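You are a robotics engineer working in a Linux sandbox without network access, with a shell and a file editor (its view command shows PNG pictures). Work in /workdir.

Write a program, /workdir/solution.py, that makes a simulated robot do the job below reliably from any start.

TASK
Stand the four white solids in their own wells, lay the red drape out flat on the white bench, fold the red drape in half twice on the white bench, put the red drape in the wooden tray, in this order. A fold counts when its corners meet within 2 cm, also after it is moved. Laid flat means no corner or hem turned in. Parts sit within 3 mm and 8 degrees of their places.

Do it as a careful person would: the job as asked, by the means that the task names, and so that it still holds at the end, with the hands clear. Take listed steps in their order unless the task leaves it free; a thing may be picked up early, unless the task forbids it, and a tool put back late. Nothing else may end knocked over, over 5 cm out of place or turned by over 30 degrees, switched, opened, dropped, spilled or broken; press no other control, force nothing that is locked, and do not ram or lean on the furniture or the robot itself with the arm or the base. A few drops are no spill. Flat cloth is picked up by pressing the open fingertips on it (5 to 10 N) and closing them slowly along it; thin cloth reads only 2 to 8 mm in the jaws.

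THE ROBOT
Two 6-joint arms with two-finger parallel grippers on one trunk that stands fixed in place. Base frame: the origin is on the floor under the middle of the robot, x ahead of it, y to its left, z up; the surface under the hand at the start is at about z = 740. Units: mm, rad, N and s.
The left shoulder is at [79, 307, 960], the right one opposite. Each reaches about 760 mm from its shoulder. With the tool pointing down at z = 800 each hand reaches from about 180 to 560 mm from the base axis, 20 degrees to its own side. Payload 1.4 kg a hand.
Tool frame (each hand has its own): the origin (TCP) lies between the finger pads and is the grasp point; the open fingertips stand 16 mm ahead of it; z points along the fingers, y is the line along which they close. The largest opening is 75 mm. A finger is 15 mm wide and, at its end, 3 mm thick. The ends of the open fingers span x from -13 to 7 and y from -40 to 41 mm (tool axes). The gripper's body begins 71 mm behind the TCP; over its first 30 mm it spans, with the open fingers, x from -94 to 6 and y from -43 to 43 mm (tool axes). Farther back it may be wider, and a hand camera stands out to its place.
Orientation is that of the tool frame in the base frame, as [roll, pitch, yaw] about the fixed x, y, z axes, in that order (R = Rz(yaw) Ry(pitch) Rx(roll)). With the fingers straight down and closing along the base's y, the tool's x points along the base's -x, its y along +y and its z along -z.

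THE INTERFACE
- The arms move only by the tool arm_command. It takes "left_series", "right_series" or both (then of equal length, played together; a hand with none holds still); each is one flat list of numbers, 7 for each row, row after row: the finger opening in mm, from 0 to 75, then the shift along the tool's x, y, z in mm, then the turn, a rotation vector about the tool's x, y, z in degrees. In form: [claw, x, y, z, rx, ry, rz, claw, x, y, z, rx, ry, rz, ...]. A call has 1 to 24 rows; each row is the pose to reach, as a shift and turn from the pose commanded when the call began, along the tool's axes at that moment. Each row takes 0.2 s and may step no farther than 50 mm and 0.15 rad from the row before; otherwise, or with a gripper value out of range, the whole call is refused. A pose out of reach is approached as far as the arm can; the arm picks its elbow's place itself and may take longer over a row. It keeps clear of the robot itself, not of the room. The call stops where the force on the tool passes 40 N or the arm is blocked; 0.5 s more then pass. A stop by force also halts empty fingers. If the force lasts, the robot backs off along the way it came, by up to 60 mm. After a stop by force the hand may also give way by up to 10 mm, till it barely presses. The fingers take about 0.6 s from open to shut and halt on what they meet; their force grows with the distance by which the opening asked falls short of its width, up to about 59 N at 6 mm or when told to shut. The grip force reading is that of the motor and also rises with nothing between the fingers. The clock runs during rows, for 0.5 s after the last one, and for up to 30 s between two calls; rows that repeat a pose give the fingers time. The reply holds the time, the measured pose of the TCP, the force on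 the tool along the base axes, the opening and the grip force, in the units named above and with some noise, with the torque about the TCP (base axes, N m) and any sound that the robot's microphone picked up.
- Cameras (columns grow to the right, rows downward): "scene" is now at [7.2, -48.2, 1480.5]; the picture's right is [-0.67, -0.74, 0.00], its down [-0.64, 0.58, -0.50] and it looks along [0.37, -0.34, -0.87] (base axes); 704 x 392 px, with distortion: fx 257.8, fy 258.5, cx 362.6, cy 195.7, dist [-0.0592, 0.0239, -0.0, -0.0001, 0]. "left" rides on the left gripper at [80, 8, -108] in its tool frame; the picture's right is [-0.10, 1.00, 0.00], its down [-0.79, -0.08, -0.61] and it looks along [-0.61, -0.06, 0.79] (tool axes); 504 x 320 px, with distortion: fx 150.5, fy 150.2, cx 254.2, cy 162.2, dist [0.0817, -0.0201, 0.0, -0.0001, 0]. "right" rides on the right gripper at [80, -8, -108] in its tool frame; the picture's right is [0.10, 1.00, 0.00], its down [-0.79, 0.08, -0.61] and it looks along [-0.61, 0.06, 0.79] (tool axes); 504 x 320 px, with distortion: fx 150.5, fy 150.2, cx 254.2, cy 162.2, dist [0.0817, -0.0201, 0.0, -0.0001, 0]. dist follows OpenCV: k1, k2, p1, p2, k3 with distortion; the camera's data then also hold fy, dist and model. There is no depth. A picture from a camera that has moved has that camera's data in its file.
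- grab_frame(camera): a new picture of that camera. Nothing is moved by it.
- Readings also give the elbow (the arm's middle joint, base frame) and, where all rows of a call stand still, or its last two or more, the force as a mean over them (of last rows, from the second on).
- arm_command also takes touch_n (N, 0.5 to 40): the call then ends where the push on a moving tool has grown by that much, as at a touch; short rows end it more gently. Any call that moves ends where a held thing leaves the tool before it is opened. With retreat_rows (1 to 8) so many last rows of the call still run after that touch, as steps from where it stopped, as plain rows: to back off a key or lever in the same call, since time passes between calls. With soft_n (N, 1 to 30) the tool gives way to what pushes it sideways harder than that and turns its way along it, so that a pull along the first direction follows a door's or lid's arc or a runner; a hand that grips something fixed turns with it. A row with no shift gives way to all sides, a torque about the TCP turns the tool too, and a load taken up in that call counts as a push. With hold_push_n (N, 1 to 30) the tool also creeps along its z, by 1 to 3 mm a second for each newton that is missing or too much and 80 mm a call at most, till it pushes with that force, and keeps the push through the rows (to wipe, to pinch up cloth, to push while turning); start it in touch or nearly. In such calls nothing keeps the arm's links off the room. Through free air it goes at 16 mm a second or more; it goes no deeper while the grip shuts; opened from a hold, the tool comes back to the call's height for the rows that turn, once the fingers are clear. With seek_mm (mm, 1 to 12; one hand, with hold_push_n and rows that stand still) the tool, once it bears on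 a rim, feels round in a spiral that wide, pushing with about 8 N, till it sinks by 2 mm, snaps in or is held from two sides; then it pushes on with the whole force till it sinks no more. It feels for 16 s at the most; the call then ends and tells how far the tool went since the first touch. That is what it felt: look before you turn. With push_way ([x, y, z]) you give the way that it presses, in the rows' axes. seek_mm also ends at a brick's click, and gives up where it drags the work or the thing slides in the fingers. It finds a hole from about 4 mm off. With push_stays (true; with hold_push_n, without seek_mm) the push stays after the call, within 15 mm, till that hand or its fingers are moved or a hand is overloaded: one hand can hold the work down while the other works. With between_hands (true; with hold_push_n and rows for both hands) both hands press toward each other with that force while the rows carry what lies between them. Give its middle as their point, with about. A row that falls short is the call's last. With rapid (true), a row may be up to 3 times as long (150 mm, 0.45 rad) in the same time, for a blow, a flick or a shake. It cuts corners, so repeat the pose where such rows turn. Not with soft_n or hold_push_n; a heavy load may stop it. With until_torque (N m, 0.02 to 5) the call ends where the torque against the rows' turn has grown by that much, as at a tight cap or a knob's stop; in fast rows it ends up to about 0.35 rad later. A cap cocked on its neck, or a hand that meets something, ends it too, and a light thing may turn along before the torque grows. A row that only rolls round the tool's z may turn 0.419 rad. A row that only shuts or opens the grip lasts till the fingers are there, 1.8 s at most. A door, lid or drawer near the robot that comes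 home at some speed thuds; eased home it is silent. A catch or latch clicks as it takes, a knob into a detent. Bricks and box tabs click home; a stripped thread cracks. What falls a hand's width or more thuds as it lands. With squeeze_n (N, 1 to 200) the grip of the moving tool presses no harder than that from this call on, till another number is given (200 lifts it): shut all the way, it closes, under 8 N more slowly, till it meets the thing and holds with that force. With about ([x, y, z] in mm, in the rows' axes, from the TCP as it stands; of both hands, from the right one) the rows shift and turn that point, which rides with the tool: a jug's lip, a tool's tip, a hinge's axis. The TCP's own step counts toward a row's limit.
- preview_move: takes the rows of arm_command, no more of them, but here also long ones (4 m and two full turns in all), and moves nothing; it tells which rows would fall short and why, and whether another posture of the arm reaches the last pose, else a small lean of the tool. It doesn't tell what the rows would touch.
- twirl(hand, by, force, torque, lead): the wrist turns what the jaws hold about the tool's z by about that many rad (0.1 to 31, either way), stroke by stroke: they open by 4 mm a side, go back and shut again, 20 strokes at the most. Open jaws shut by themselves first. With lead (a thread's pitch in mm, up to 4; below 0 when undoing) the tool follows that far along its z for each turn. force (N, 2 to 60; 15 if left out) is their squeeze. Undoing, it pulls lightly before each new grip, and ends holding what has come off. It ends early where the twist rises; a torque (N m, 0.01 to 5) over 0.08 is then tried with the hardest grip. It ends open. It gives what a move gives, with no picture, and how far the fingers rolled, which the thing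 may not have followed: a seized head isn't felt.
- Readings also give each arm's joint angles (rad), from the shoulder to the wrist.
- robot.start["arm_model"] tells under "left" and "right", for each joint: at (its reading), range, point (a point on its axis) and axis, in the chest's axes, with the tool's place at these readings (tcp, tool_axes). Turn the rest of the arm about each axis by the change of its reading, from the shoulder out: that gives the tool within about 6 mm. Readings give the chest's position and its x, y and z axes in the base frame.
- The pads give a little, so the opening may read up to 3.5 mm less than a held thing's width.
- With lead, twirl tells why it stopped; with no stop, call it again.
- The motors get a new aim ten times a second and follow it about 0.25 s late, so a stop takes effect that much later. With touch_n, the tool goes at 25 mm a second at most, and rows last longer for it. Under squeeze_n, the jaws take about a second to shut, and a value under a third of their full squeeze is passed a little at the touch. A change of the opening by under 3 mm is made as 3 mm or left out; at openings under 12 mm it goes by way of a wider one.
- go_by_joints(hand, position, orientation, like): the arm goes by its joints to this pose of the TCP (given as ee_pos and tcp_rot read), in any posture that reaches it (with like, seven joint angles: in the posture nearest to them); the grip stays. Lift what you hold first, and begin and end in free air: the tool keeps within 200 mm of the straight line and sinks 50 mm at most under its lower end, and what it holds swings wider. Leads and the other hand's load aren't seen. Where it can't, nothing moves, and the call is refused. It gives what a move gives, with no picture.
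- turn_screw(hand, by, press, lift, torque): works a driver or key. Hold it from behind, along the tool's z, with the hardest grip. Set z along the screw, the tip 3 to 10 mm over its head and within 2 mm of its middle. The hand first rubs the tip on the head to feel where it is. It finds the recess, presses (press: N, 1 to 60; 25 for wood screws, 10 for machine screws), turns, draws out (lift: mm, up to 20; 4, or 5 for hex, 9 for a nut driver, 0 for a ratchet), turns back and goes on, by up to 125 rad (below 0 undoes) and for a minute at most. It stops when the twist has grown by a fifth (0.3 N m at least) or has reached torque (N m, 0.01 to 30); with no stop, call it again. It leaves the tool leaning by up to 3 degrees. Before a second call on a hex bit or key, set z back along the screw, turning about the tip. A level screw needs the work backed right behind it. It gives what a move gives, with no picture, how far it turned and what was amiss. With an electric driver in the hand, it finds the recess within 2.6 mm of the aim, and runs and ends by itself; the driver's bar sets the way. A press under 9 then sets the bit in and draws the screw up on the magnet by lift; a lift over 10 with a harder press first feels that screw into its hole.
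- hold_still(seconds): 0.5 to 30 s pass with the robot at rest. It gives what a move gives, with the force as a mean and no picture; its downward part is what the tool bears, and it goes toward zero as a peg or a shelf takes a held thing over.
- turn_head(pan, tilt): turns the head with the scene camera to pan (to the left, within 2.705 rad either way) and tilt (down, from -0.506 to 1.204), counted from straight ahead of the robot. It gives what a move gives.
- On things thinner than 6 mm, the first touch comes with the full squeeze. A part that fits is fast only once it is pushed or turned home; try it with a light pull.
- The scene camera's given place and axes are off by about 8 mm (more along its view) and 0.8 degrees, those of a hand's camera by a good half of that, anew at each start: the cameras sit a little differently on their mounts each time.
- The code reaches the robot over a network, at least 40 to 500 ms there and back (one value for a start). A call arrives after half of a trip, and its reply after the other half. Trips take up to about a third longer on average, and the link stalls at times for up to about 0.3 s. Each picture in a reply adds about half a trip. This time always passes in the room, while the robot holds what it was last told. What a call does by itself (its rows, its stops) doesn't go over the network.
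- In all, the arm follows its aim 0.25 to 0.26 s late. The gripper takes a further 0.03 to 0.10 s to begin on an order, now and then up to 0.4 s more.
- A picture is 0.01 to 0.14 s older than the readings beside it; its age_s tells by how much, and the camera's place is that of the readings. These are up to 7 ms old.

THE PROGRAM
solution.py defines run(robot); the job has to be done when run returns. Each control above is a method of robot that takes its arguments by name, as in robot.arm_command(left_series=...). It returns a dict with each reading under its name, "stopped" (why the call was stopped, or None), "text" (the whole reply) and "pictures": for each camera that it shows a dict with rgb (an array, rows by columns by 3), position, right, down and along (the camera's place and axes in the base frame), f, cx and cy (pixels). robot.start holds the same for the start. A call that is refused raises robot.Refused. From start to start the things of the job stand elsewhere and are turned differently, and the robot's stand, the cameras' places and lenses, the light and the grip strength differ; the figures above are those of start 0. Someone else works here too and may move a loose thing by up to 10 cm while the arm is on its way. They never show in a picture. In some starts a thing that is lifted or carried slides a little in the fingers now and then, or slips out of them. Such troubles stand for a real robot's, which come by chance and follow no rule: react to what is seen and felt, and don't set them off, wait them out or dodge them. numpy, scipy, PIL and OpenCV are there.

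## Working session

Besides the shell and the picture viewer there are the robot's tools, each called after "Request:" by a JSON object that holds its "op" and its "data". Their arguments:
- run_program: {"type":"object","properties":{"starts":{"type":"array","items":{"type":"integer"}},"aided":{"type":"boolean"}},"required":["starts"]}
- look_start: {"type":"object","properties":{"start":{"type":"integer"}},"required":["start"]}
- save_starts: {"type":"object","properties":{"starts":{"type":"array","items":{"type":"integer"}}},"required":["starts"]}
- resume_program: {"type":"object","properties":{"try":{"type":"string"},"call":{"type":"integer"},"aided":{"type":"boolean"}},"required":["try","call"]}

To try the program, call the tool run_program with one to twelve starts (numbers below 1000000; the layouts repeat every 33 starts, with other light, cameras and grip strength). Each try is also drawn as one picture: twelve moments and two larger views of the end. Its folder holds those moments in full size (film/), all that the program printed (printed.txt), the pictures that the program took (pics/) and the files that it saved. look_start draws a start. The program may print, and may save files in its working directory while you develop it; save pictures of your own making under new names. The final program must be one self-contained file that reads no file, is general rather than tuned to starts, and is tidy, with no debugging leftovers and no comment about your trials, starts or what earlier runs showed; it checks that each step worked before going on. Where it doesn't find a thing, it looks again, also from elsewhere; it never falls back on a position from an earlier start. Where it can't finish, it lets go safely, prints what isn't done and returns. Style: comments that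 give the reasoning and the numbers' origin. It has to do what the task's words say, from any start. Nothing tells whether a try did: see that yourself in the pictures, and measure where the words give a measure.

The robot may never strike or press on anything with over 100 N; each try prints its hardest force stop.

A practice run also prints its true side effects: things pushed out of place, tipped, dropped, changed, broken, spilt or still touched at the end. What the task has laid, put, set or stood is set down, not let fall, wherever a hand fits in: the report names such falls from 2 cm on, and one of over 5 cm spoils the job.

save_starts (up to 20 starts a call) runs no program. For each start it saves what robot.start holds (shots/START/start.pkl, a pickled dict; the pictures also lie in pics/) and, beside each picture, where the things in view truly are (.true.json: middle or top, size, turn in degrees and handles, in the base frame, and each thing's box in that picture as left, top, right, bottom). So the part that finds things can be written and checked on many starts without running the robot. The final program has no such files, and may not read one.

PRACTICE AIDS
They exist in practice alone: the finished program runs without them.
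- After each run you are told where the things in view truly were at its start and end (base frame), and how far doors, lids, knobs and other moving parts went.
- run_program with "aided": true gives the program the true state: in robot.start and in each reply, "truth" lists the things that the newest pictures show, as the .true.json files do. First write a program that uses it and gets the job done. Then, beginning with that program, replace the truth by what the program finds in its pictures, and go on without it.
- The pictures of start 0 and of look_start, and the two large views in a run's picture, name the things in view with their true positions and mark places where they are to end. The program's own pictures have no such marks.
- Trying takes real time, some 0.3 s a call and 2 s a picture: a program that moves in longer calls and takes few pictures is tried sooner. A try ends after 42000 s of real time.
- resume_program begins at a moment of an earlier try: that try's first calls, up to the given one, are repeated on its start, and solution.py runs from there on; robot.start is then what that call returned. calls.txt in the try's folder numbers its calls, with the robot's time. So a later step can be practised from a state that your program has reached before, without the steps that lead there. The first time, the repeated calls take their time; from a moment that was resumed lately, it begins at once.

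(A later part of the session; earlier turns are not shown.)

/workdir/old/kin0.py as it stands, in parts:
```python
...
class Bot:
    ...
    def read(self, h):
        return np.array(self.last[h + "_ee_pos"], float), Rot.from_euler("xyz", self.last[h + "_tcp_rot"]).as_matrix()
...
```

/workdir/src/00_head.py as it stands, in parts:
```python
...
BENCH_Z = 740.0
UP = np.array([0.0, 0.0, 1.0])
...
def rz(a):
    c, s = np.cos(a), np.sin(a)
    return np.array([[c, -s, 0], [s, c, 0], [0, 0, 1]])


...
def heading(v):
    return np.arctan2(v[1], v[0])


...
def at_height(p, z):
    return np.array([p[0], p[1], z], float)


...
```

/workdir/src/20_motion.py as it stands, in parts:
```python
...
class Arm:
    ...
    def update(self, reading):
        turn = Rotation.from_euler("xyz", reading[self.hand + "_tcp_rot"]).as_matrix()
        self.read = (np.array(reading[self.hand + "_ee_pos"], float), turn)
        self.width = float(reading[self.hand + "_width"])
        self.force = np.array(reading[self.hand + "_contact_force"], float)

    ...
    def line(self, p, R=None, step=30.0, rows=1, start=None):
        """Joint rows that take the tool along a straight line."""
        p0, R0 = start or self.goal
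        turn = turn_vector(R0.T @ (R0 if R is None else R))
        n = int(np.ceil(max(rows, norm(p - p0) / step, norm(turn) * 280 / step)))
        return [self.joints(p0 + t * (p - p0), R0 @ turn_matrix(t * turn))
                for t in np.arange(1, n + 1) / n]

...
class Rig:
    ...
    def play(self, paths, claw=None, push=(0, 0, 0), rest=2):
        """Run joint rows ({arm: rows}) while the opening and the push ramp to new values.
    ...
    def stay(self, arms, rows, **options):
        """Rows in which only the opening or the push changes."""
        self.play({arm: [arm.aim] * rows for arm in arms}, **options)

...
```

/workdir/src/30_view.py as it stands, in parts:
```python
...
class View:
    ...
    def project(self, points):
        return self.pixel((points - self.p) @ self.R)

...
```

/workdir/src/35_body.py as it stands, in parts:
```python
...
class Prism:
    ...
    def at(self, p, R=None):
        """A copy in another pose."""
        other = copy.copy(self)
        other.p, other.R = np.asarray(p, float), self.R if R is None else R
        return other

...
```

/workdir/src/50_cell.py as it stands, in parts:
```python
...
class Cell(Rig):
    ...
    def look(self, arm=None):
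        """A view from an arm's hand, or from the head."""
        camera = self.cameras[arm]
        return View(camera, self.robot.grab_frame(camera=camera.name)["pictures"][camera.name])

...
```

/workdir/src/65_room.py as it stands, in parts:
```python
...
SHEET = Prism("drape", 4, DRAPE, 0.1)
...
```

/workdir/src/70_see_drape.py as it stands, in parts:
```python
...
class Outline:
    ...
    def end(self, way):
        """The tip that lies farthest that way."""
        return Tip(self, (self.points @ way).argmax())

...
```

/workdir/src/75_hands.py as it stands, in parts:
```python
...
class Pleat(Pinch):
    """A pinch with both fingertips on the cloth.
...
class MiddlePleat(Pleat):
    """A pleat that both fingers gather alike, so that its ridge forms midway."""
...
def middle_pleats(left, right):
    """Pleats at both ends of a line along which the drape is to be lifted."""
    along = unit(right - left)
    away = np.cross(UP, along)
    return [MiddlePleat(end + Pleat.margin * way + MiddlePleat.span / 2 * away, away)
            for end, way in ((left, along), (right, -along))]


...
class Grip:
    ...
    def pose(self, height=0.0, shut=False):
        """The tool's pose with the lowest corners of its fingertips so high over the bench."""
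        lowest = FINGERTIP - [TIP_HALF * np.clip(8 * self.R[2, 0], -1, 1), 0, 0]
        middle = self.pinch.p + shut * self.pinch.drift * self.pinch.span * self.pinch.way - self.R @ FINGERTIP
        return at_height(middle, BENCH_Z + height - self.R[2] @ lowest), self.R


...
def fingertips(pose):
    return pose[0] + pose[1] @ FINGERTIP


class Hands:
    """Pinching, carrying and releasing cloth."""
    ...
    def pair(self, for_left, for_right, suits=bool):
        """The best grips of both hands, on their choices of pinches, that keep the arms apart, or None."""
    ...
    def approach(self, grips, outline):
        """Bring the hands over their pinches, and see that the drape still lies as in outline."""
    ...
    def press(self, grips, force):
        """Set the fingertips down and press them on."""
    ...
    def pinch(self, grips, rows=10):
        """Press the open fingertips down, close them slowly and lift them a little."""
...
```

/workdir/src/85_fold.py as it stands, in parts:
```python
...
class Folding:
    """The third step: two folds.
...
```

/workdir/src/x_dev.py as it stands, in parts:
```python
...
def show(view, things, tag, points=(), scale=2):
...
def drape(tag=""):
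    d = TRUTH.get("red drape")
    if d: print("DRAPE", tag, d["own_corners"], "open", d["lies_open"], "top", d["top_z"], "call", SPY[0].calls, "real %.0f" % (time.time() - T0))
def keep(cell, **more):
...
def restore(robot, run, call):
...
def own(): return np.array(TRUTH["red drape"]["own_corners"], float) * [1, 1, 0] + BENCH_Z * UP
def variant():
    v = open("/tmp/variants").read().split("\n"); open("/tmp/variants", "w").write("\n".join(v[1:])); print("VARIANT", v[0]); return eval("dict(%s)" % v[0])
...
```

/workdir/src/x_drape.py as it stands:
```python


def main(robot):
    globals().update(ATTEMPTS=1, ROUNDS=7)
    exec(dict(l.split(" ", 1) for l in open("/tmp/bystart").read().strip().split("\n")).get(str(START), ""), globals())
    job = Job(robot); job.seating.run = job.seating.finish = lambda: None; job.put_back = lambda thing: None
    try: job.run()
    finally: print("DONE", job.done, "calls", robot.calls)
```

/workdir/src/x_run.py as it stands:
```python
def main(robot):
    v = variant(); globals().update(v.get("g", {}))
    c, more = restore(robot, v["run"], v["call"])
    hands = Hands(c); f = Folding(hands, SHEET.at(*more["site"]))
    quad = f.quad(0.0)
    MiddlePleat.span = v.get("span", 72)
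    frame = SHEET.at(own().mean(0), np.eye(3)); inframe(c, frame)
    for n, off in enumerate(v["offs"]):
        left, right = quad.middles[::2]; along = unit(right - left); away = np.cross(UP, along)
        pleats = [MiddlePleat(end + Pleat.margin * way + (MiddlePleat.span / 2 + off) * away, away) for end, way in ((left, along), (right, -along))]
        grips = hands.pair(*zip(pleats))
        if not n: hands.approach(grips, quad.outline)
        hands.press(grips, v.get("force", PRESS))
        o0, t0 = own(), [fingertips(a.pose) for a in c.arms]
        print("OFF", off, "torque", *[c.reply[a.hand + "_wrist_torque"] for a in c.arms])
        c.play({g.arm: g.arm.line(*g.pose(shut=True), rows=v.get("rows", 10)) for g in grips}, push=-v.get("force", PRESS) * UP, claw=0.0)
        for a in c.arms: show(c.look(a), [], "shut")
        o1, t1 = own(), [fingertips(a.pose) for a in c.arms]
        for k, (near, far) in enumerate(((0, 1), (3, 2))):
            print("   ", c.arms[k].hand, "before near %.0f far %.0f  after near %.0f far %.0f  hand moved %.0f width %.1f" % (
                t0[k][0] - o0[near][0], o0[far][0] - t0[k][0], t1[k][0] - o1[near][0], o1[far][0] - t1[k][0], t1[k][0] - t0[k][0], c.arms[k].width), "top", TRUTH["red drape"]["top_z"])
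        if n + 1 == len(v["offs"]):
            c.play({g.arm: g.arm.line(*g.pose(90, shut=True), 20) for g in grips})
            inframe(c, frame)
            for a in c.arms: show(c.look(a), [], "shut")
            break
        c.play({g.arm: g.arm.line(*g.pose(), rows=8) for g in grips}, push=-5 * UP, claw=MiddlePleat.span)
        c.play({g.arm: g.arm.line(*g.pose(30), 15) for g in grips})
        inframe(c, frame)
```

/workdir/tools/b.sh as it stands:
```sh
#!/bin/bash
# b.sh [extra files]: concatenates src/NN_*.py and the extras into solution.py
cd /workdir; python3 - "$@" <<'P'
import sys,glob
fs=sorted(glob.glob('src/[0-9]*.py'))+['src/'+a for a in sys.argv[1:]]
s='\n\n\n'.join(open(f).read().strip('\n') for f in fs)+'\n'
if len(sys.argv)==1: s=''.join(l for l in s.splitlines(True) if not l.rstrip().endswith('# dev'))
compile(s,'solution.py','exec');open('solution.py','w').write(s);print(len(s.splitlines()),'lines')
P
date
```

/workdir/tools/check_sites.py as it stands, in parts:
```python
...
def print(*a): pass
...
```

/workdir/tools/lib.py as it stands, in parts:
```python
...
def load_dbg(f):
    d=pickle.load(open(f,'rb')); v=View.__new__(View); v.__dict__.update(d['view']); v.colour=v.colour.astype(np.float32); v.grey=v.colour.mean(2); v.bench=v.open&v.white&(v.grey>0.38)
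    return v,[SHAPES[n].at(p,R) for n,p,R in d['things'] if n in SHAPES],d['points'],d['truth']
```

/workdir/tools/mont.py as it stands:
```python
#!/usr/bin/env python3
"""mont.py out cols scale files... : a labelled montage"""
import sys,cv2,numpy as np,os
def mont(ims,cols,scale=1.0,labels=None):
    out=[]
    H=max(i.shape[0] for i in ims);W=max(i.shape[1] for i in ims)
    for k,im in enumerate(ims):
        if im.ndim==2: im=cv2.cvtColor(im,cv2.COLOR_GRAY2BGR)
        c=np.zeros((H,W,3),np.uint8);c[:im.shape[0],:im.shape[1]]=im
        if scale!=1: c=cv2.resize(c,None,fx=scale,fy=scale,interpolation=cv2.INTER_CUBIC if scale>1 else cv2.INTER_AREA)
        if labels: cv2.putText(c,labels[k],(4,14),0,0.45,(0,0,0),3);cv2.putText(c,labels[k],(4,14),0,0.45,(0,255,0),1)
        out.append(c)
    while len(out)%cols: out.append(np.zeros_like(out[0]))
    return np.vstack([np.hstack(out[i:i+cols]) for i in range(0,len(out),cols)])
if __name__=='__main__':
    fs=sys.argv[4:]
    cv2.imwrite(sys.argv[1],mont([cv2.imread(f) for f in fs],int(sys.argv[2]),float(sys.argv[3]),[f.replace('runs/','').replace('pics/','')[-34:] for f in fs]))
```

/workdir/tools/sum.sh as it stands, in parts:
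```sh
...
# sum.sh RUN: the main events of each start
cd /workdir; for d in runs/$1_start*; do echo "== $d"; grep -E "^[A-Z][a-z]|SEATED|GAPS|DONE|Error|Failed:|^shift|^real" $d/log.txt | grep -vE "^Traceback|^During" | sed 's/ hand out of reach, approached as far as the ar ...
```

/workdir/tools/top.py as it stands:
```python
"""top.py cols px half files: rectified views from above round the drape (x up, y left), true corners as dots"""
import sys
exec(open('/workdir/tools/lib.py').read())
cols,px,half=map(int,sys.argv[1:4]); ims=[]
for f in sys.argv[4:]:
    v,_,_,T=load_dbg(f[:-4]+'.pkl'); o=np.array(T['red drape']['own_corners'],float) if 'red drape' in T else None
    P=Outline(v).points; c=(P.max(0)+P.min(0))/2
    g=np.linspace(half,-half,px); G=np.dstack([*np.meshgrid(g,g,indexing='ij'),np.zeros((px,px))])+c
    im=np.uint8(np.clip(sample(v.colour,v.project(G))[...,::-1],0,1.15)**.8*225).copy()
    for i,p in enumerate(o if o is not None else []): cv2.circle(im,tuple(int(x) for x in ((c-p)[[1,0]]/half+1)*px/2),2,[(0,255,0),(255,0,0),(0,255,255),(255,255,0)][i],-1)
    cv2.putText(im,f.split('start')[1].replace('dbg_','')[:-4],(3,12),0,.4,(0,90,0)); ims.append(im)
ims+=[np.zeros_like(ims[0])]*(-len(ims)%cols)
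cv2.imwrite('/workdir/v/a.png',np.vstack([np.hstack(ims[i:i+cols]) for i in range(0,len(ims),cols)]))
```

```bash
cd /workdir; for s in 2 5; do echo == $s; grep -v "refind\|shut \|lack 0.0\|pressed\|^  File\|^    \^" runs/082_start$s/log.txt | sed 's/  */ /g' | cut -c1-190 | tail -75; done
```

```text
== 2
SEATED call 38 real 64
site [450. 210.] -5 0.69 1 [array([0., 0.]), array([ -17.3, -190.7])]
shift tray [ -17.3 -190.7] 0 0.99 right [ -35. -137. -2.] 5.0 0 call 39
 width 4.8
 quad [469.8 199. ] len [149.1 248.7 174.2 195.4] blunt [ 6.3 9.2 -3.2 11.8] waves [ 5.7 32.7 7.1 20.5] area 0.238
DRAPE spread [[483, 237, 741], [382, 309, 741], [438, 99, 742], [550, 127, 741]] open 0.25 top 807.0 call 57 real 112
 agreement 0.95 left [450.5 291.7] [88. 0.] 0.80 ShortPleat
 agreement 0.96 right [443.7 83.8] [106. 20.] 0.57 Pinch
 widths [2.2, 2.2] call 69
 stretch 373 348
 ! stopped in row 7 (left hand): the arm was blocked; the commanded pose is now the measured one [50.6, 49.9]
 ! stopped in row 2 (left hand): the force on the tool passed its limit at 63 N (the readings are from after the stop); the commanded pose is now the mea [50.6, 50.2]
Taking the drape anew: stopped in row 2 (left hand): the force on the tool passed its limit at 63 N (the readings are from after the stop); the commanded pose is now the measured one.
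 ! stopped in row 6 (left hand): the force on the tool passed its limit at 40 N (the readings are from after the stop); the commanded pose is now the mea [57.6, 58.2]
Letting go where the hands are: stopped in row 6 (left hand): the force on the tool passed its limit at 40 N (the readings are from after the stop); the commanded pose is now the measured on
 ! stopped in row 4 (left hand): the force on the tool passed its limit at 40 N (the readings are from after the stop); the commanded pose is now the mea [57.6]
The left hand is held up: stopped in row 4 (left hand): the force on the tool passed its limit at 40 N (the readings are from after the stop); the commanded pose is now the measured one
 ! stopped in row 6 (left hand): the force on the tool passed its limit at 59 N (the readings are from after the stop); the commanded pose is now the mea [57.6, 58.2]
Giving this up: stopped in row 6 (left hand): the force on the tool passed its limit at 59 N (the readings are from after the stop); the commanded pose is now the measured one.
Traceback (most recent call last):
<run_path>.Stopped: stopped in row 2 (left hand): the force on the tool passed its limit at 63 N (the readings are from after the stop); the commanded pose is now the measured one

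During handling of the above exception, another exception occurred:

Traceback (most recent call last):
<run_path>.Stopped: stopped in row 6 (left hand): the force on the tool passed its limit at 40 N (the readings are from after the stop); the commanded pose is now the measured one

During handling of the above exception, another exception occurred:

Traceback (most recent call last):
<run_path>.Stopped: stopped in row 6 (left hand): the force on the tool passed its limit at 59 N (the readings are from after the stop); the commanded pose is now the measured one

Not done: lay the drape out flat; fold the drape twice; put the drape in the tray.
DONE 1 calls 101
real 357
== 5
 agreement 0.98 left [348.3 147.6] [17. 0.] 0.43 Dab
 agreement 0.97 right [ 426.2 -100.4] [17. 0.] 0.44 Dab
 stroked (array([-5. , 3.3, 1.2]), array([ 3.9, -1.8, -2. ])) (array([ 0.2, -0.7, -2.4]), array([ 1. , 2. , 12.8]))
 quad [519. 47.2] len [382.7 382. 220.4 397.9] blunt [15. 8.3 14.1 17.9] waves [ 4.1 18.8 48.6 12.1] area 0.694
DRAPE spread [[324, 226, 741], [671, 256, 742], [553, -86, 767], [438, -142, 741]] open 0.69 top 776.0 call 109 real 340
 agreement 1.00 left [345.6 174.8] [16. 0.] 0.43 Dab
 agreement 0.98 right [416.4 -75.4] [16. 0.] 0.44 Dab
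 stroked (array([ 3.9, 0.6, -0.2]), array([ 7.2, 3.6, -1.2])) (array([-5. , 2.7, -1.6]), array([ 2.5, -0.2, 12.3]))
 quad [516.7 43.9] len [383.7 391.3 231. 395.8] blunt [16.3 7.8 7.4 15.3] waves [ 2.8 10.4 49.6 12.4] area 0.713
DRAPE spread [[324, 224, 741], [671, 256, 742], [555, -87, 768], [412, -155, 741]] open 0.71 top 775.0 call 124 real 375
 agreement 0.98 left [404.8 227.7] [-77. 0.] 0.42 Pleat
 agreement 0.94 right [ 485.5 -119.3] [103. 0.] 0.41 Pleat
 widths [1.9, 1.9] call 136
 stretch 407 382
 set [-3.2 -0.9 -1.1] [ 0.2 1.4 -1.1] [0. 0.]
 opened [-6.1 -1.9 1.2] [ 1.2 0. -0.5]
 quad [453.1 59.5] len [380.3 387.5 392.3 377.8] blunt [1.3 2.7 4.5 4.3] waves [8.3 2. 7.7 5.5] area 0.954
DRAPE spread [[296, 280, 741], [666, 225, 741], [624, -156, 741], [236, -112, 741]] open 0.97 top 751.0 call 150 real 488
 agreement 0.98 left [648.5 167.3] [-7. 35.] 0.33 Dab
 agreement 0.97 right [617.4 -90.9] [-7. 35.] 0.32 Dab
 stroked (array([ 0.4, 8.8, -0.1]), array([ 5.9, 4.6, -0.9])) (array([-3.3, -1. , -3.5]), array([-1.5, -0.9, 12.2]))
 quad [452.4 58.1] len [378.4 387.9 390.2 384. ] blunt [0.9 2.7 3. 4.1] waves [5.7 2.1 5.8 1.9] area 0.959
DRAPE spread [[295, 279, 741], [665, 226, 741], [625, -161, 741], [237, -112, 741]] open 0.97 top 750.0 call 167 real 519
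 quad [452.4 58. ] len [378.1 387.7 390.4 384. ] blunt [0.5 2.7 2.9 5.3] waves [5.8 2.2 5.5 2. ] area 0.959
 FRAME corners [-185. 199. 1.] [189. 194. 1.] [ 199. -195. 1.] [-192. -196. 1.] tips [-543. 359. 247.] [-417. -601. 226.]
 agreement 1.00 left [499. 230.3] [-97. 0.] 0.40 MiddlePleat
 agreement 0.97 right [ 453.3 -120.5] [83. 0.] 0.42 MiddlePleat
 hover [-6. 3. -3.6] [-0.9 -2.2 -0.7]
 ! stopped in row 9 (right hand): the held thing left the tool; the commanded pose is now the measured one [3.7, 3.1]
 widths [1.9, 1.9] call 183
 FRAME corners [-164. 203. 1.] [178. 192. 1.] [ 180. -199. 1.] [-172. -194. 1.] tips [ 10. 181. 18.] [ 3. -181. 17.]
 stretch 402 376
 FRAME corners [123. 194. 32.] [124. 185. 39.] [ 133. -195. 34.] [ 121. -194. 36.] tips [126. 188. 213.] [ 118. -188. 213.]
 quad [416.1 52.8] len [193. 399. 190.3 390.5] blunt [5.3 4.4 4.5 4.1] waves [2.5 3.6 1.4 1.4] area 0.478
DRAPE folded [[524, 241, 741], [526, 237, 741], [499, -150, 742], [493, -148, 741]] open 0.5 top 754.0 call 196 real 629
 FRAME corners [ 87. 199. 1.] [ 89. 196. 1.] [ 96. -192. 2.] [ 90. -191. 1.] tips
GAPS1 [ 2. -4. 0.] [ 6. -1. 1.] worst 6
 quad [416. 52.9] len [193. 398.3 190.4 389.6] blunt [4.8 4.6 4.4 3.3] waves [2.3 3.7 1.2 1.5] area 0.478
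 turned [420. 72.9] 20 0.3
 agreement 0.99 left [425.5 177.5] [-0. 0.] 0.44 Dab
 agreement 0.99 right [406.6 -71.8] [45. 0.] 0.44 Dab
 slid (array([ 2.7, -0.1, 1.4]), array([-4.7, 2.3, 1.5])) (array([ 3.7, -3.2, -2.3]), array([-2.4, -5.4, 3.4]))
 quad [410.1 83.9] len [392.2 195.1 392.6 195.6] blunt [1.5 4.7 4.5 4.6] waves [6.8 1.6 3.7 4.3] area 0.487
DRAPE turned [[633, 95, 741], [631, 91, 741], [285, -96, 742], [283, -90, 741]] open 0.51 top 753.0 call 212 real 667
GAPS1 [ 3. -3. 0.] [ 6. -0. 1.] worst 6
 FRAME corners [202. -95. 1.] [198. -98. 1.] [-195. -100. 2.] [-194. -93. 1.] tips [-209. 564. 224.] [-664. -287. 226.]
 agreement 1.00 left [392.7 167.3] [-62. 20.] 0.39 MiddlePleat
 agreement 0.99 right [469.8 23.3] [-62. -15.] 0.38 MiddlePleat
 hover [-6.1 2.1 -3.6] [-0.8 0.1 -0.6]
 ! stopped in row 9 (left hand): the held thing left the tool; the commanded pose is now the measured one [4.7, 5]
 widths [1.9, 2.5] call 227
 FRAME corners [ 170. -114. 1.] [ 167. -113. 2.] [-152. -118. 1.] [-174. -100. 1.] tips [ 2. 79. 18.] [ -0. -80. 18.]
 stretch 187 172
 FRAME corners [ 123. -103. 28.] [ 119. -105. 45.] [ 109. -109. 40.] [109. -88. 21.] tips [115. 87. 210.] [111. -84. 206.]
 quad [454.8 97.5] len [192. 198.9 184.4 195.5] blunt [0.6 3.5 5.2 7.3] waves [0.9 2.4 2.5 1.2] area 0.237
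DRAPE folded [[584, 64, 741], [580, 59, 741], [519, 23, 741], [577, 75, 741]] open 0.26 top 764.0 call 239 real 811
 FRAME corners [ 82. -115. 1.] [ 76. -117. 1.] [ 5. -112. 1.] [ 83. -102. 1.] tips
GAPS2 [-6. -2. 0.] [-77. 3. 0.] [ 0. 13. 0.] worst 78 xy 78
 quad [455. 97.5] len [184.6 195.6 192. 199. ] blunt [5. 7.7 0.6 3.3] waves [2.7 1.3 0.9 2.6] area 0.237
DRAPE stow [[584, 64, 741], [580, 59, 741], [519, 23, 741], [577, 75, 741]] open 0.26 top 764.0 call 240 real 812
GAPS3 [-6. -2. 0.] [-77. 3. 0.] [ 0. 13. 0.] worst 78 xy 78
 beyond 558
Laying the drape out again: no hand can draw the drape into the tray.
Giving this up: the drape did not come out right in any attempt.
Traceback (most recent call last):
<run_path>.Failed: the drape did not come out right in any attempt

Not done: put the drape in the tray.
DONE 3 calls 243
real 816
```

```bash
cd /workdir
ls runs/082_start2/film; grep -n "^9[0-9] \|^8[6-9] \|^10[01] " runs/082_start2/texts.txt | python3 -c "
import sys,re
for l in sys.stdin:
    n=l.split()[0]; t=l
    print(n,l.split()[1],*re.findall(r'left_(?:ee_pos|tcp_rot|contact_force|joint angles): \[[^\]]*\]',t), re.findall(r\"stopped': (.{0,50})\",t))
"
```

```text
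00_0s.png
01_14s.png
02_28s.png
03_49s.png
04_65s.png
05_84s.png
06_91s.png
07_111s.png
08_127s.png
09_150s.png
10_173s.png
11_195s.png
86:86 go_by_joints left_ee_pos: [597.4, 356.7, 773.3] left_tcp_rot: [-3.04, -0.014, -1.681] left_contact_force: [-6.0, -1.1, 0.9] left_joint angles: [-0.197, 1.34, 0.0, 0.504, 1.204, 1.527, 1.267] ["None, 'text': 't: 169.5\\nleft_ee_pos: [597.4, 356."]
87:87 arm_command left_ee_pos: [597.7, 356.3, 773.7] left_tcp_rot: [-3.04, -0.014, -1.681] left_contact_force: [5.3, 1.9, 0.6] left_joint angles: [-0.195, 1.346, 0.0, 0.492, 1.213, 1.527, 1.267] ['None, \'text\': "t: 170.6\\nleft_ee_pos: [597.7, 356.']
88:88 arm_command left_ee_pos: [596.5, 356.5, 772.9] left_tcp_rot: [-3.044, -0.016, -1.681] left_contact_force: [2.1, 0.4, -0.2] left_joint angles: [-0.195, 1.344, 0.0, 0.499, 1.211, 1.527, 1.267] ['None, \'text\': "t: 172.8\\nleft_ee_pos: [596.5, 356.']
89:89 arm_command left_ee_pos: [592.3, 354.9, 773.2] left_tcp_rot: [-3.056, -0.026, -1.679] left_contact_force: [-4.4, -0.4, -0.9] left_joint angles: [-0.197, 1.328, 0.0, 0.531, 1.208, 1.52, 1.269] ["'stopped in row 6 (left hand): the force on the to"]
90:90 go_by_joints left_ee_pos: [591.6, 355.6, 770.9] left_tcp_rot: [-3.06, -0.028, -1.677] left_contact_force: [-5.5, -0.6, -0.2] left_joint angles: [-0.199, 1.335, 0.0, 0.525, 1.213, 1.52, 1.269] ["None, 'text': 't: 175.2\\nleft_ee_pos: [591.6, 355."]
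91:91 go_by_joints left_ee_pos: [591.5, 355.5, 770.9] left_tcp_rot: [-3.062, -0.028, -1.677] left_contact_force: [-6.3, -1.2, -1.0] left_joint angles: [-0.199, 1.335, 0.0, 0.525, 1.213, 1.52, 1.269] ["None, 'text': 't: 176.1\\nleft_ee_pos: [591.5, 355."]
92:92 arm_command left_ee_pos: [588.5, 361.2, 769.4] left_tcp_rot: [-3.065, -0.049, -1.674] left_contact_force: [-8.1, -2.1, 1.3] left_joint angles: [-0.216, 1.349, 0.0, 0.508, 1.227, 1.501, 1.255] ["'stopped in row 4 (left hand): the force on the to"]
93:93 go_by_joints left_ee_pos: [583.8, 360.2, 762.9] left_tcp_rot: [-3.088, -0.057, -1.674] left_contact_force: [9.7, 1.1, 0.5] left_joint angles: [-0.216, 1.363, 0.0, 0.503, 1.241, 1.499, 1.255] ["None, 'text': 't: 178.3\\nleft_ee_pos: [583.8, 360."]
94:94 arm_command left_ee_pos: [584.2, 360.2, 764.4] left_tcp_rot: [-3.084, -0.058, -1.674] left_contact_force: [10.9, 3.0, 0.9] left_joint angles: [-0.216, 1.356, 0.0, 0.515, 1.234, 1.499, 1.255] ['None, \'text\': "t: 180.8\\nleft_ee_pos: [584.2, 360.']
95:95 arm_command left_ee_pos: [583.3, 360.1, 764.7] left_tcp_rot: [-3.085, -0.059, -1.672] left_contact_force: [11.6, 2.0, -0.6] left_joint angles: [-0.216, 1.349, 0.0, 0.525, 1.232, 1.497, 1.255] ['None, \'text\': "t: 181.8\\nleft_ee_pos: [583.3, 360.']
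96:96 arm_command left_ee_pos: [583.3, 360.1, 764.8] left_tcp_rot: [-3.085, -0.059, -1.672] left_contact_force: [11.2, 3.3, -0.5] left_joint angles: [-0.216, 1.349, 0.0, 0.525, 1.23, 1.497, 1.255] ['None, \'text\': "t: 183.2\\nleft_ee_pos: [583.3, 360.']
97:97 arm_command left_ee_pos: [592.5, 361.5, 776.3] left_tcp_rot: [-3.041, -0.065, -1.672] left_contact_force: [-14.2, -2.6, 0.8] left_joint angles: [-0.222, 1.333, 0.0, 0.517, 1.216, 1.477, 1.255] ["'stopped in row 6 (left hand): the force on the to"]
98:98 go_by_joints left_ee_pos: [587.7, 361.1, 765.1] left_tcp_rot: [-3.066, -0.073, -1.669] left_contact_force: [10.9, 2.7, -2.1] left_joint angles: [-0.223, 1.367, 0.0, 0.496, 1.232, 1.477, 1.255] ["None, 'text': 't: 185.6\\nleft_ee_pos: [587.7, 361."]
99:99 go_by_joints left_ee_pos: [588.3, 361.6, 766.4] left_tcp_rot: [-3.062, -0.071, -1.669] left_contact_force: [10.8, 2.9, -1.0] left_joint angles: [-0.223, 1.354, 0.0, 0.515, 1.218, 1.477, 1.255] ["None, 'text': 't: 186.4\\nleft_ee_pos: [588.3, 361."]
100:100 arm_command left_ee_pos: [166.6, 670.0, 946.0] left_tcp_rot: [-3.07, 0.044, -1.269] left_contact_force: [1.6, 7.5, 2.8] left_joint angles: [-1.365, 0.527, 0.0, 1.286, 1.255, 1.531, 0.51] ['None, \'text\': "t: 191.8\\nleft_ee_pos: [166.6, 670.']
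101:101 arm_command left_ee_pos: [-63.6, 503.1, 986.7] left_tcp_rot: [-3.134, 0.103, -1.026] left_contact_force: [-0.9, 4.1, 3.1] left_joint angles: [-2.122, -0.058, 0.0, 1.841, 1.255, 1.564, -0.007] ['None, \'text\': "t: 194.8\\nleft_ee_pos: [-63.6, 503.']
```

View /workdir/runs/082_start2/film.png

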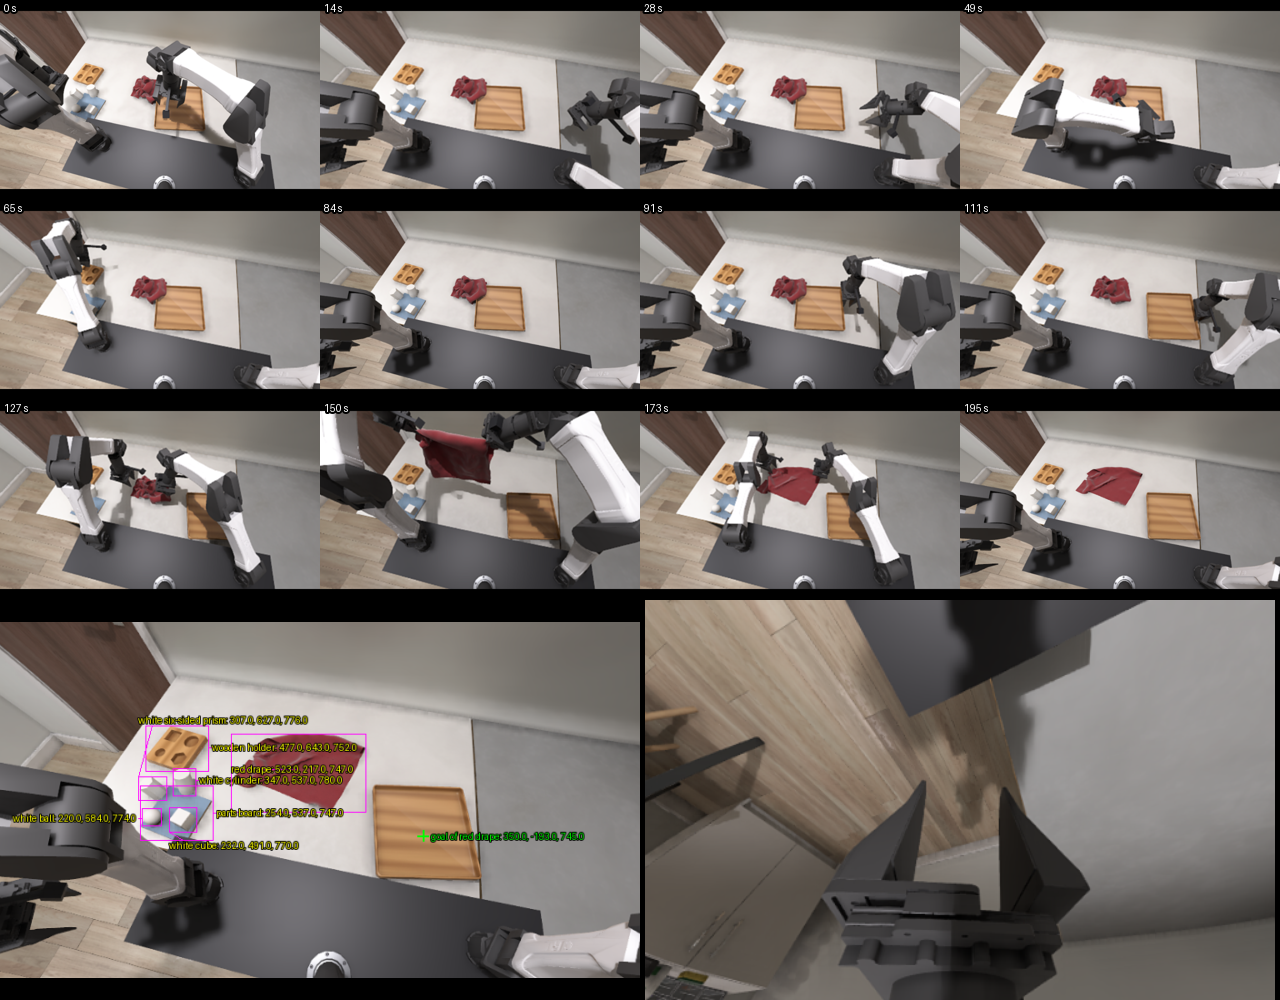

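```bash
cd /workdir && ls runs/082_start5/*.pkl | grep dbg | tr '\n' ' '; head -20 runs/082_start5/log.txt | sed 's/  */ /g' | cut -c1-170; python3 tools/top.py 4 380 290 runs/082_start5/dbg_*{spread,got,folded,turned}.pkl >/dev/null
```

```text
runs/082_start5/dbg_062_spread.pkl runs/082_start5/dbg_093_spread.pkl runs/082_start5/dbg_109_spread.pkl runs/082_start5/dbg_124_spread.pkl runs/082_start5/dbg_150_spread.pkl runs/082_start5/dbg_167_spread.pkl runs/082_start5/dbg_184_got.pkl runs/082_start5/dbg_190_hang.pkl runs/082_start5/dbg_196_folded.pkl runs/082_start5/dbg_212_turned.pkl runs/082_start5/dbg_228_got.pkl runs/082_start5/dbg_233_hang.pkl runs/082_start5/dbg_239_folded.pkl runs/082_start5/dbg_240_stow.pkl  refind holder 0.88 vs truth [-0.3 3.2 2.1] tilt 0/0
 refind tray 0.79 vs truth [-2.7 1.7 2.5] tilt 0/0
SEATED call 47 real 75
 refind holder 0.88 vs truth [-0.3 3.2 2.1] tilt 0/0
 refind tray 0.78 vs truth [-2.8 1.7 2.5] tilt 0/0
site [470. 70.] -5 0.66 1 [array([0., 0.]), array([ 0., -208.])]
shift tray [ 0. -208.] 0 0.96 right [-137. -35. -2.] 5.0 0 call 48
 refind tray 0.75 vs truth [-0. -2.7 1.4] tilt 0/0
 width 4.7
 refind tray 0.84 vs truth [-1.4 -6.8 1.3] tilt 0/0
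 refind holder 0.88 vs truth [-0.3 3.2 2.1] tilt 0/0
 refind tray 0.88 vs truth [-3.2 1.7 1.5] tilt 0/0
 quad [374.7 158.1] len [132.8 228.4 171.3 171.3] blunt [-2.4 26.1 3.7 -1.8] waves [ 8.2 26.1 27.6 31.5] area 0.216
DRAPE spread [[400, 188, 740], [295, 250, 741], [378, 94, 741], [499, 101, 743]] open 0.24 top 815.0 call 62 real 110
 agreement 0.98 left [337.7 230.7] [ 77. -10.] 0.59 Pinch
 agreement 0.97 right [380.3 52.2] [102. 5.] 0.62 Pinch
 pressed left [-5.5 0.6 -1.6] [-1. 1. 11.]
 pressed right [-3.6 -1.9 -2.3] [ 3.3 4.6 12.3]
 shut left [-9.5 0.5 -1. ] [-5.4 0.3 9.5]
 shut right [-10.7 -3.3 -1.9] [-7.4 -7.2 8.3]
```

View /workdir/v/a.png

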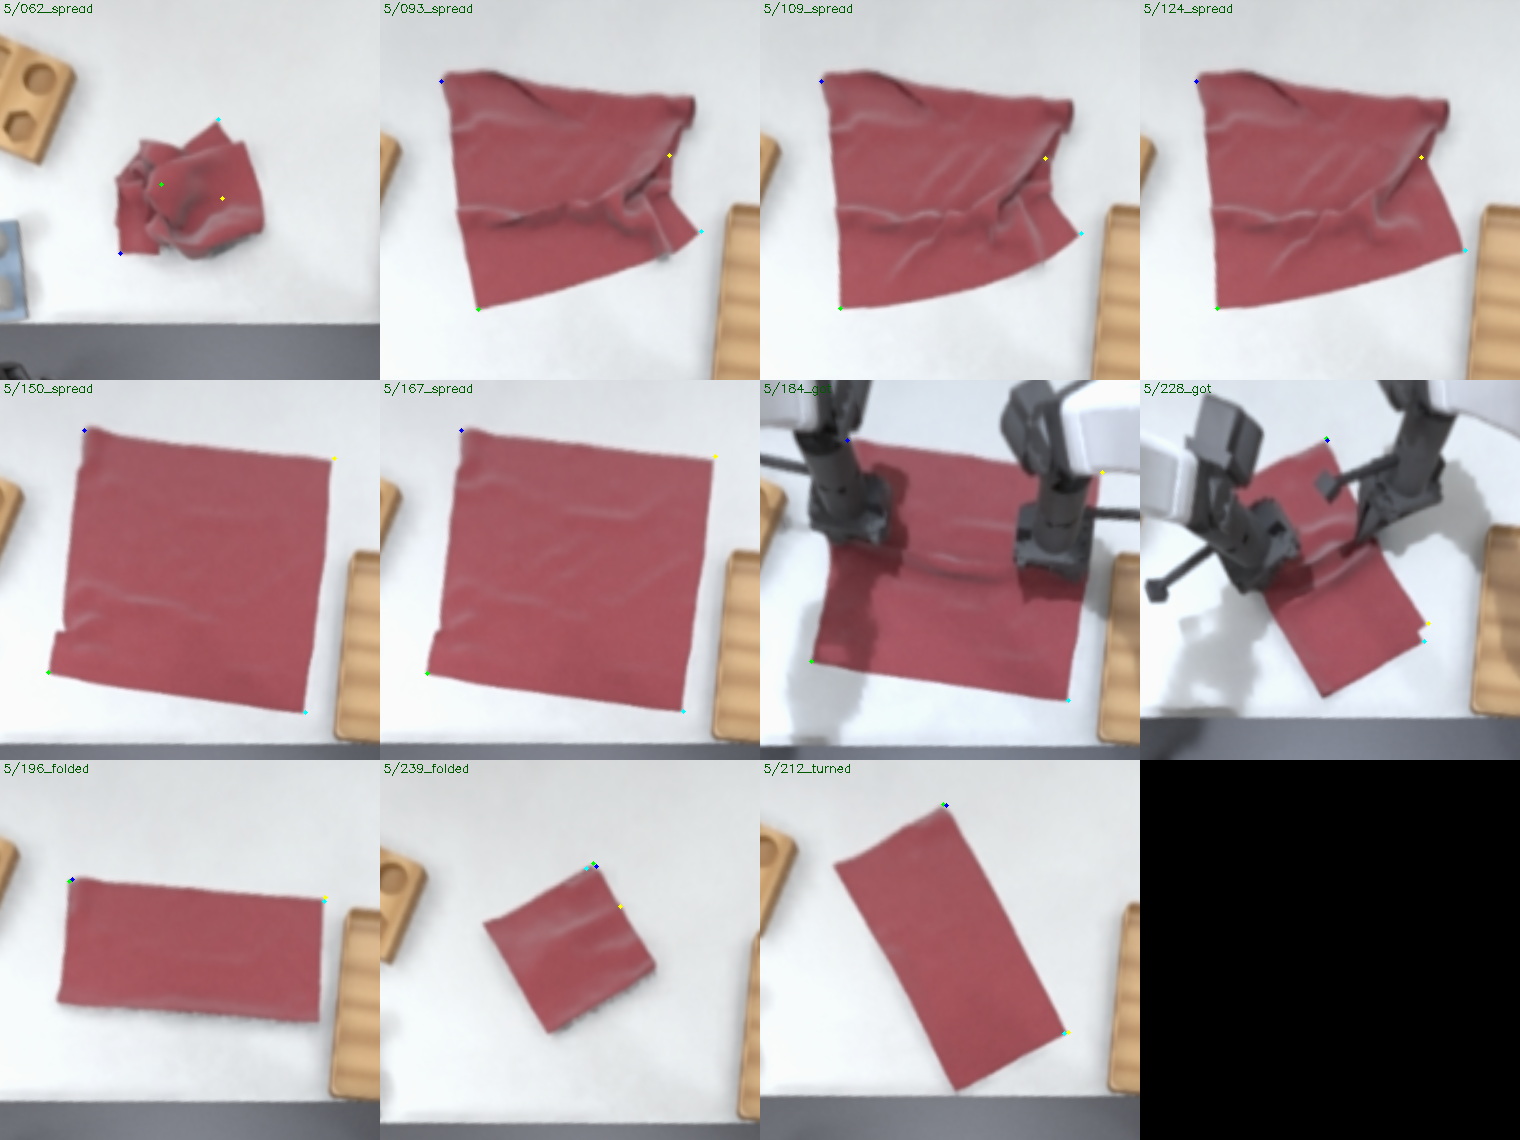

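```bash
cd /workdir && cat > tools/zoom.py <<'EOF'
"""zoom.py cols px half files: the camera's own view, cropped round the true corners"""
import sys
exec(open('/workdir/tools/lib.py').read())
cols,px,half=map(int,sys.argv[1:4]); ims=[]
for f in sys.argv[4:]:
    v,_,_,T=load_dbg(f[:-4]+'.pkl'); o=np.array(T['red drape']['own_corners'],float)
    c=v.project(np.array(T['red drape']['centre'],float)[None])[0]; k=px/(2*half)
    im=cv2.warpAffine(np.uint8(np.clip(v.colour[...,::-1],0,1.1)**.7*235),np.array([[k,0,px/2-k*c[0]],[0,k,px/2-k*c[1]]]),(px,px),flags=cv2.INTER_CUBIC)
    for i,u in enumerate(v.project(o)): cv2.circle(im,tuple(int(x) for x in (u-c)*k+px/2),2,[(0,255,0),(255,0,0),(0,255,255),(255,255,0)][i],-1)
    cv2.putText(im,f.split('start')[1].replace('dbg_','')[:-4],(3,12),0,.4,(0,160,0)); ims.append(im)
ims+=[np.zeros_like(ims[0])]*(-len(ims)%cols)
cv2.imwrite('/workdir/v/a.png',np.vstack([np.hstack(ims[i:i+cols]) for i in range(0,len(ims),cols)]))
EOF
python3 tools/zoom.py 3 500 50 runs/082_start5/dbg_{228_got,233_hang,239_folded}.pkl
```

```text
(no output)
```

View /workdir/v/a.png

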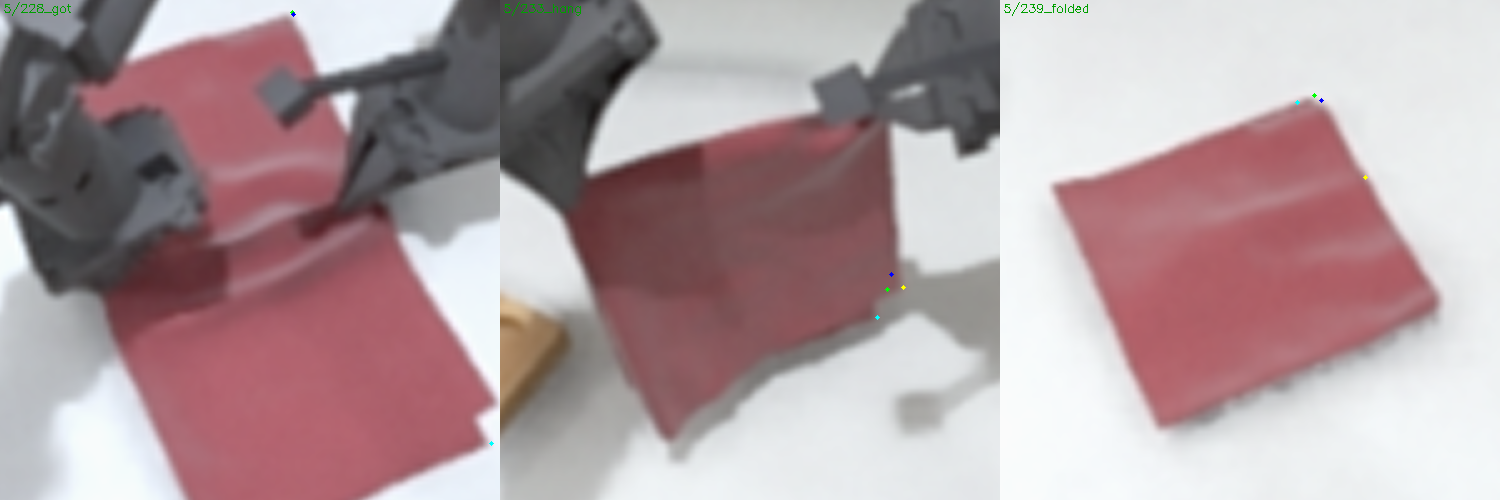

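```bash
cd /workdir && cat > src/x_run.py <<'EOF'


def main(robot):
    v = variant(); globals().update(v.get("g", {}))
    c, more = restore(robot, v["run"], v["call"])
    hands = Hands(c); f = Folding(hands, SHEET.at(*more["site"]))
    quad = f.quad(more["yaw"])
    for n, (span, force, margin) in enumerate(v["cases"]):
        MiddlePleat.span, Pleat.margin = span, margin
        grips = hands.pair(*zip(middle_pleats(*quad.middles[::2])))
        frame = SHEET.at(at_height(quad.p, BENCH_Z), rz(heading(grips[0].pinch.way)))
        def log(tag):
            print("  %-6s" % tag, *((own() - frame.p) @ frame.R)[:, :2].round(), "tips", *[((fingertips(a.pose) - frame.p) @ frame.R).round() for a in c.arms],
                  "roll", *["%.1f" % np.degrees(a.pose[1][2, 1] * g.facing) for a, g in zip(c.arms, grips)], "w", [a.width for a in c.arms])
        if not n: hands.approach(grips, quad.outline)
        print("CASE", span, force, margin); log("before")
        hands.press(grips, force); log("press")
        for k in (3, 2, 1, 0):
            c.stay(c.arms, 3, push=-force * UP, claw=span * k / 4, rest=1); log("shut%d" % k)
            if k in (2, 0): show(c.look(c.right), [], "shut")
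        show(c.look(c.left), [], "shut")
        c.play({g.arm: g.arm.line(*g.pose(15, shut=True), 7) for g in grips}); log("lift")
        c.play({g.arm: g.arm.line(*g.pose(), rows=3) for g in grips}, push=-force * UP)
        c.play({g.arm: g.arm.line(*g.pose(), rows=6) for g in grips}, push=-force * UP, claw=span + 6)
        c.play({g.arm: g.arm.line(*g.pose(30), 15) for g in grips}); log("undone")
EOF
echo 'run="082_start5",call=212,cases=[(48,7,16),(48,12,16),(48,12,26),(56,12,20)]' > /tmp/variants; tools/b.sh x_dev.py x_run.py
```

```text
2905 lines
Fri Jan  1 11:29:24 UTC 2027
```

Request:
{"op": "resume_program", "data": {"try": "082_start5", "call": 212, "aided": true}}

```text
start 5: the program ran to its end; ended at 448 s after 26 calls; force stops 1, the hardest at 40 N; side effects: drape tray was pushed out of place; drape is still touched; picture: runs/083_start5/film.png
truly, at the start (base frame, mm): wooden holder middle [525.0, 409.0, 752.0], turned 157.0 degrees; white cube middle [226.0, 429.0, 770.0], turned -84.0 degrees; white cylinder middle [306.0, 437.0, 783.0], turned -84.0 degrees; white six-sided prism middle [318.0, 531.0, 779.0], turned -72.0 degrees; white ball middle [217.0, 512.0, 774.0], turned -84.0 degrees; red drape middle [380.0, 161.0, 762.0], its own corners [[400.0, 188.0, 740.0], [295.0, 250.0, 741.0], [379.0, 95.0, 741.0], [499.0, 101.0, 743.0]], 23% lying open; white bench top [496.0, 140.0, 740.0], turned 90.0 degrees; drape tray top [319.0, -105.0, 745.0], turned -96.0 degrees; wooden tray middle [319.0, -105.0, 754.0], turned -96.0 degrees; parts board middle [261.0, 475.0, 747.0], turned -84.0 degrees
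truly, at the end (base frame, mm): wooden holder middle [525.0, 409.0, 752.0], turned 157.0 degrees; white cube middle [226.0, 429.0, 770.0], turned -84.0 degrees; white cylinder middle [306.0, 437.0, 783.0], turned -84.0 degrees; red drape middle [412.0, 70.0, 743.0], its own corners [[613.0, 66.0, 741.0], [609.0, 64.0, 742.0], [310.0, -98.0, 742.0], [296.0, -93.0, 741.0]], 47% lying open; white bench top [496.0, 140.0, 740.0], turned 90.0 degrees; drape tray top [320.0, -306.0, 745.0], turned -95.0 degrees; parts board middle [261.0, 475.0, 747.0], turned -84.0 degrees; wooden tray middle [320.0, -306.0, 754.0], turned -95.0 degrees
```

```bash
cd /workdir; grep -v "refind\|hover" runs/083_start5/log.txt | sed 's/  */ /g; s/\. / /g; s/\.\]/]/g' | cut -c1-170
```

```text
VARIANT run="082_start5",call=212,cases=[(48,7,16),(48,12,16),(48,12,26),(56,12,20)]
 quad [410 84] len [391.5 195.1 392.6 194.9] blunt [1.3 4.5 4.4 4.6] waves [6.6 1.5 3.9 3.9] area 0.486
 agreement 1.00 left [392.6 167.1] [-62 20] 0.39 MiddlePleat
 agreement 0.99 right [469.7 23.5] [-62 -15] 0.38 MiddlePleat
CASE 48 7 16
 before [202 -96] [198 -98] [-195 -99] [-194 -93] tips [-3 84 39] [ -4 -80 36] roll -0.6 -0.5 w [48, 48]
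 press [202 -96] [197 -98] [-195 -99] [-194 -93] tips [-7 88 1] [ -4 -81 -0] roll -1.1 -0.9 w [48, 48]
 shut3 [ 194 -101] [ 191 -101] [-184 -106] [-184 -100] tips [-3 87 0] [ -3 -81 -0] roll -0.3 -0.6 w [34.7, 34.4]
 shut2 [ 188 -102] [ 185 -103] [-179 -106] [-181 -99] tips [-3 86 0] [ -2 -80 -0] roll -0.3 -0.5 w [24.2, 23.2]
 shut1 [ 184 -101] [ 180 -102] [-171 -107] [-173 -101] tips [-3 86 0] [ -3 -79 -1] roll -0.3 -0.5 w [10.8, 10.5]
 ! stopped in row 1 (right hand): the held thing left the tool; the commanded pose is now the measured one [8.4, 8.1]
 shut0 [ 174 -108] [ 170 -107] [-167 -110] [-173 -101] tips [-2 85 0] [ -2 -80 -0] roll -0.1 -0.4 w [1.9, 2.2]
 lift [ 175 -109] [ 172 -108] [-164 -115] [-173 -104] tips [-0 80 18] [ 1 -81 19] roll -0.2 -0.3 w [1.9, 2.2]
 ! left hand out of reach, approached as far as the arm can: row 1 (row 1: the arm can't take that pose from this posture; short by 0.0 mm and 0.07 rad) [7.8, 8.7]
Traceback (most recent call last):
 File "solution.py", line 2843, in run
 try: main(Spy(robot))
 ~~~~^^^^^^^^^^^^
 File "solution.py", line 2904, in main
 c.play({g.arm: g.arm.line(*g.pose(), rows=6) for g in grips}, push=-force * UP, claw=span + 6)
 ~~~~~~^^^^^^^^^^^^^^^^^^^^^^^^^^^^^^^^^^^^^^^^^^^^^^^^^^^^^^^^^^^^^^^^^^^^^^^^^^^^^^^^^^^^^^^^
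 File "solution.py", line 393, in play
 self.follow(tracks)
 ~~~~~~~~~~~^^^^^^^^
 File "solution.py", line 425, in follow
 raise Stopped(trouble)
<run_path>.Stopped: left hand out of reach, approached as far as the arm can: row 1 (row 1: the arm can't take that pose from this posture; short by 0.0 mm and 0.07 rad)

real 656
```

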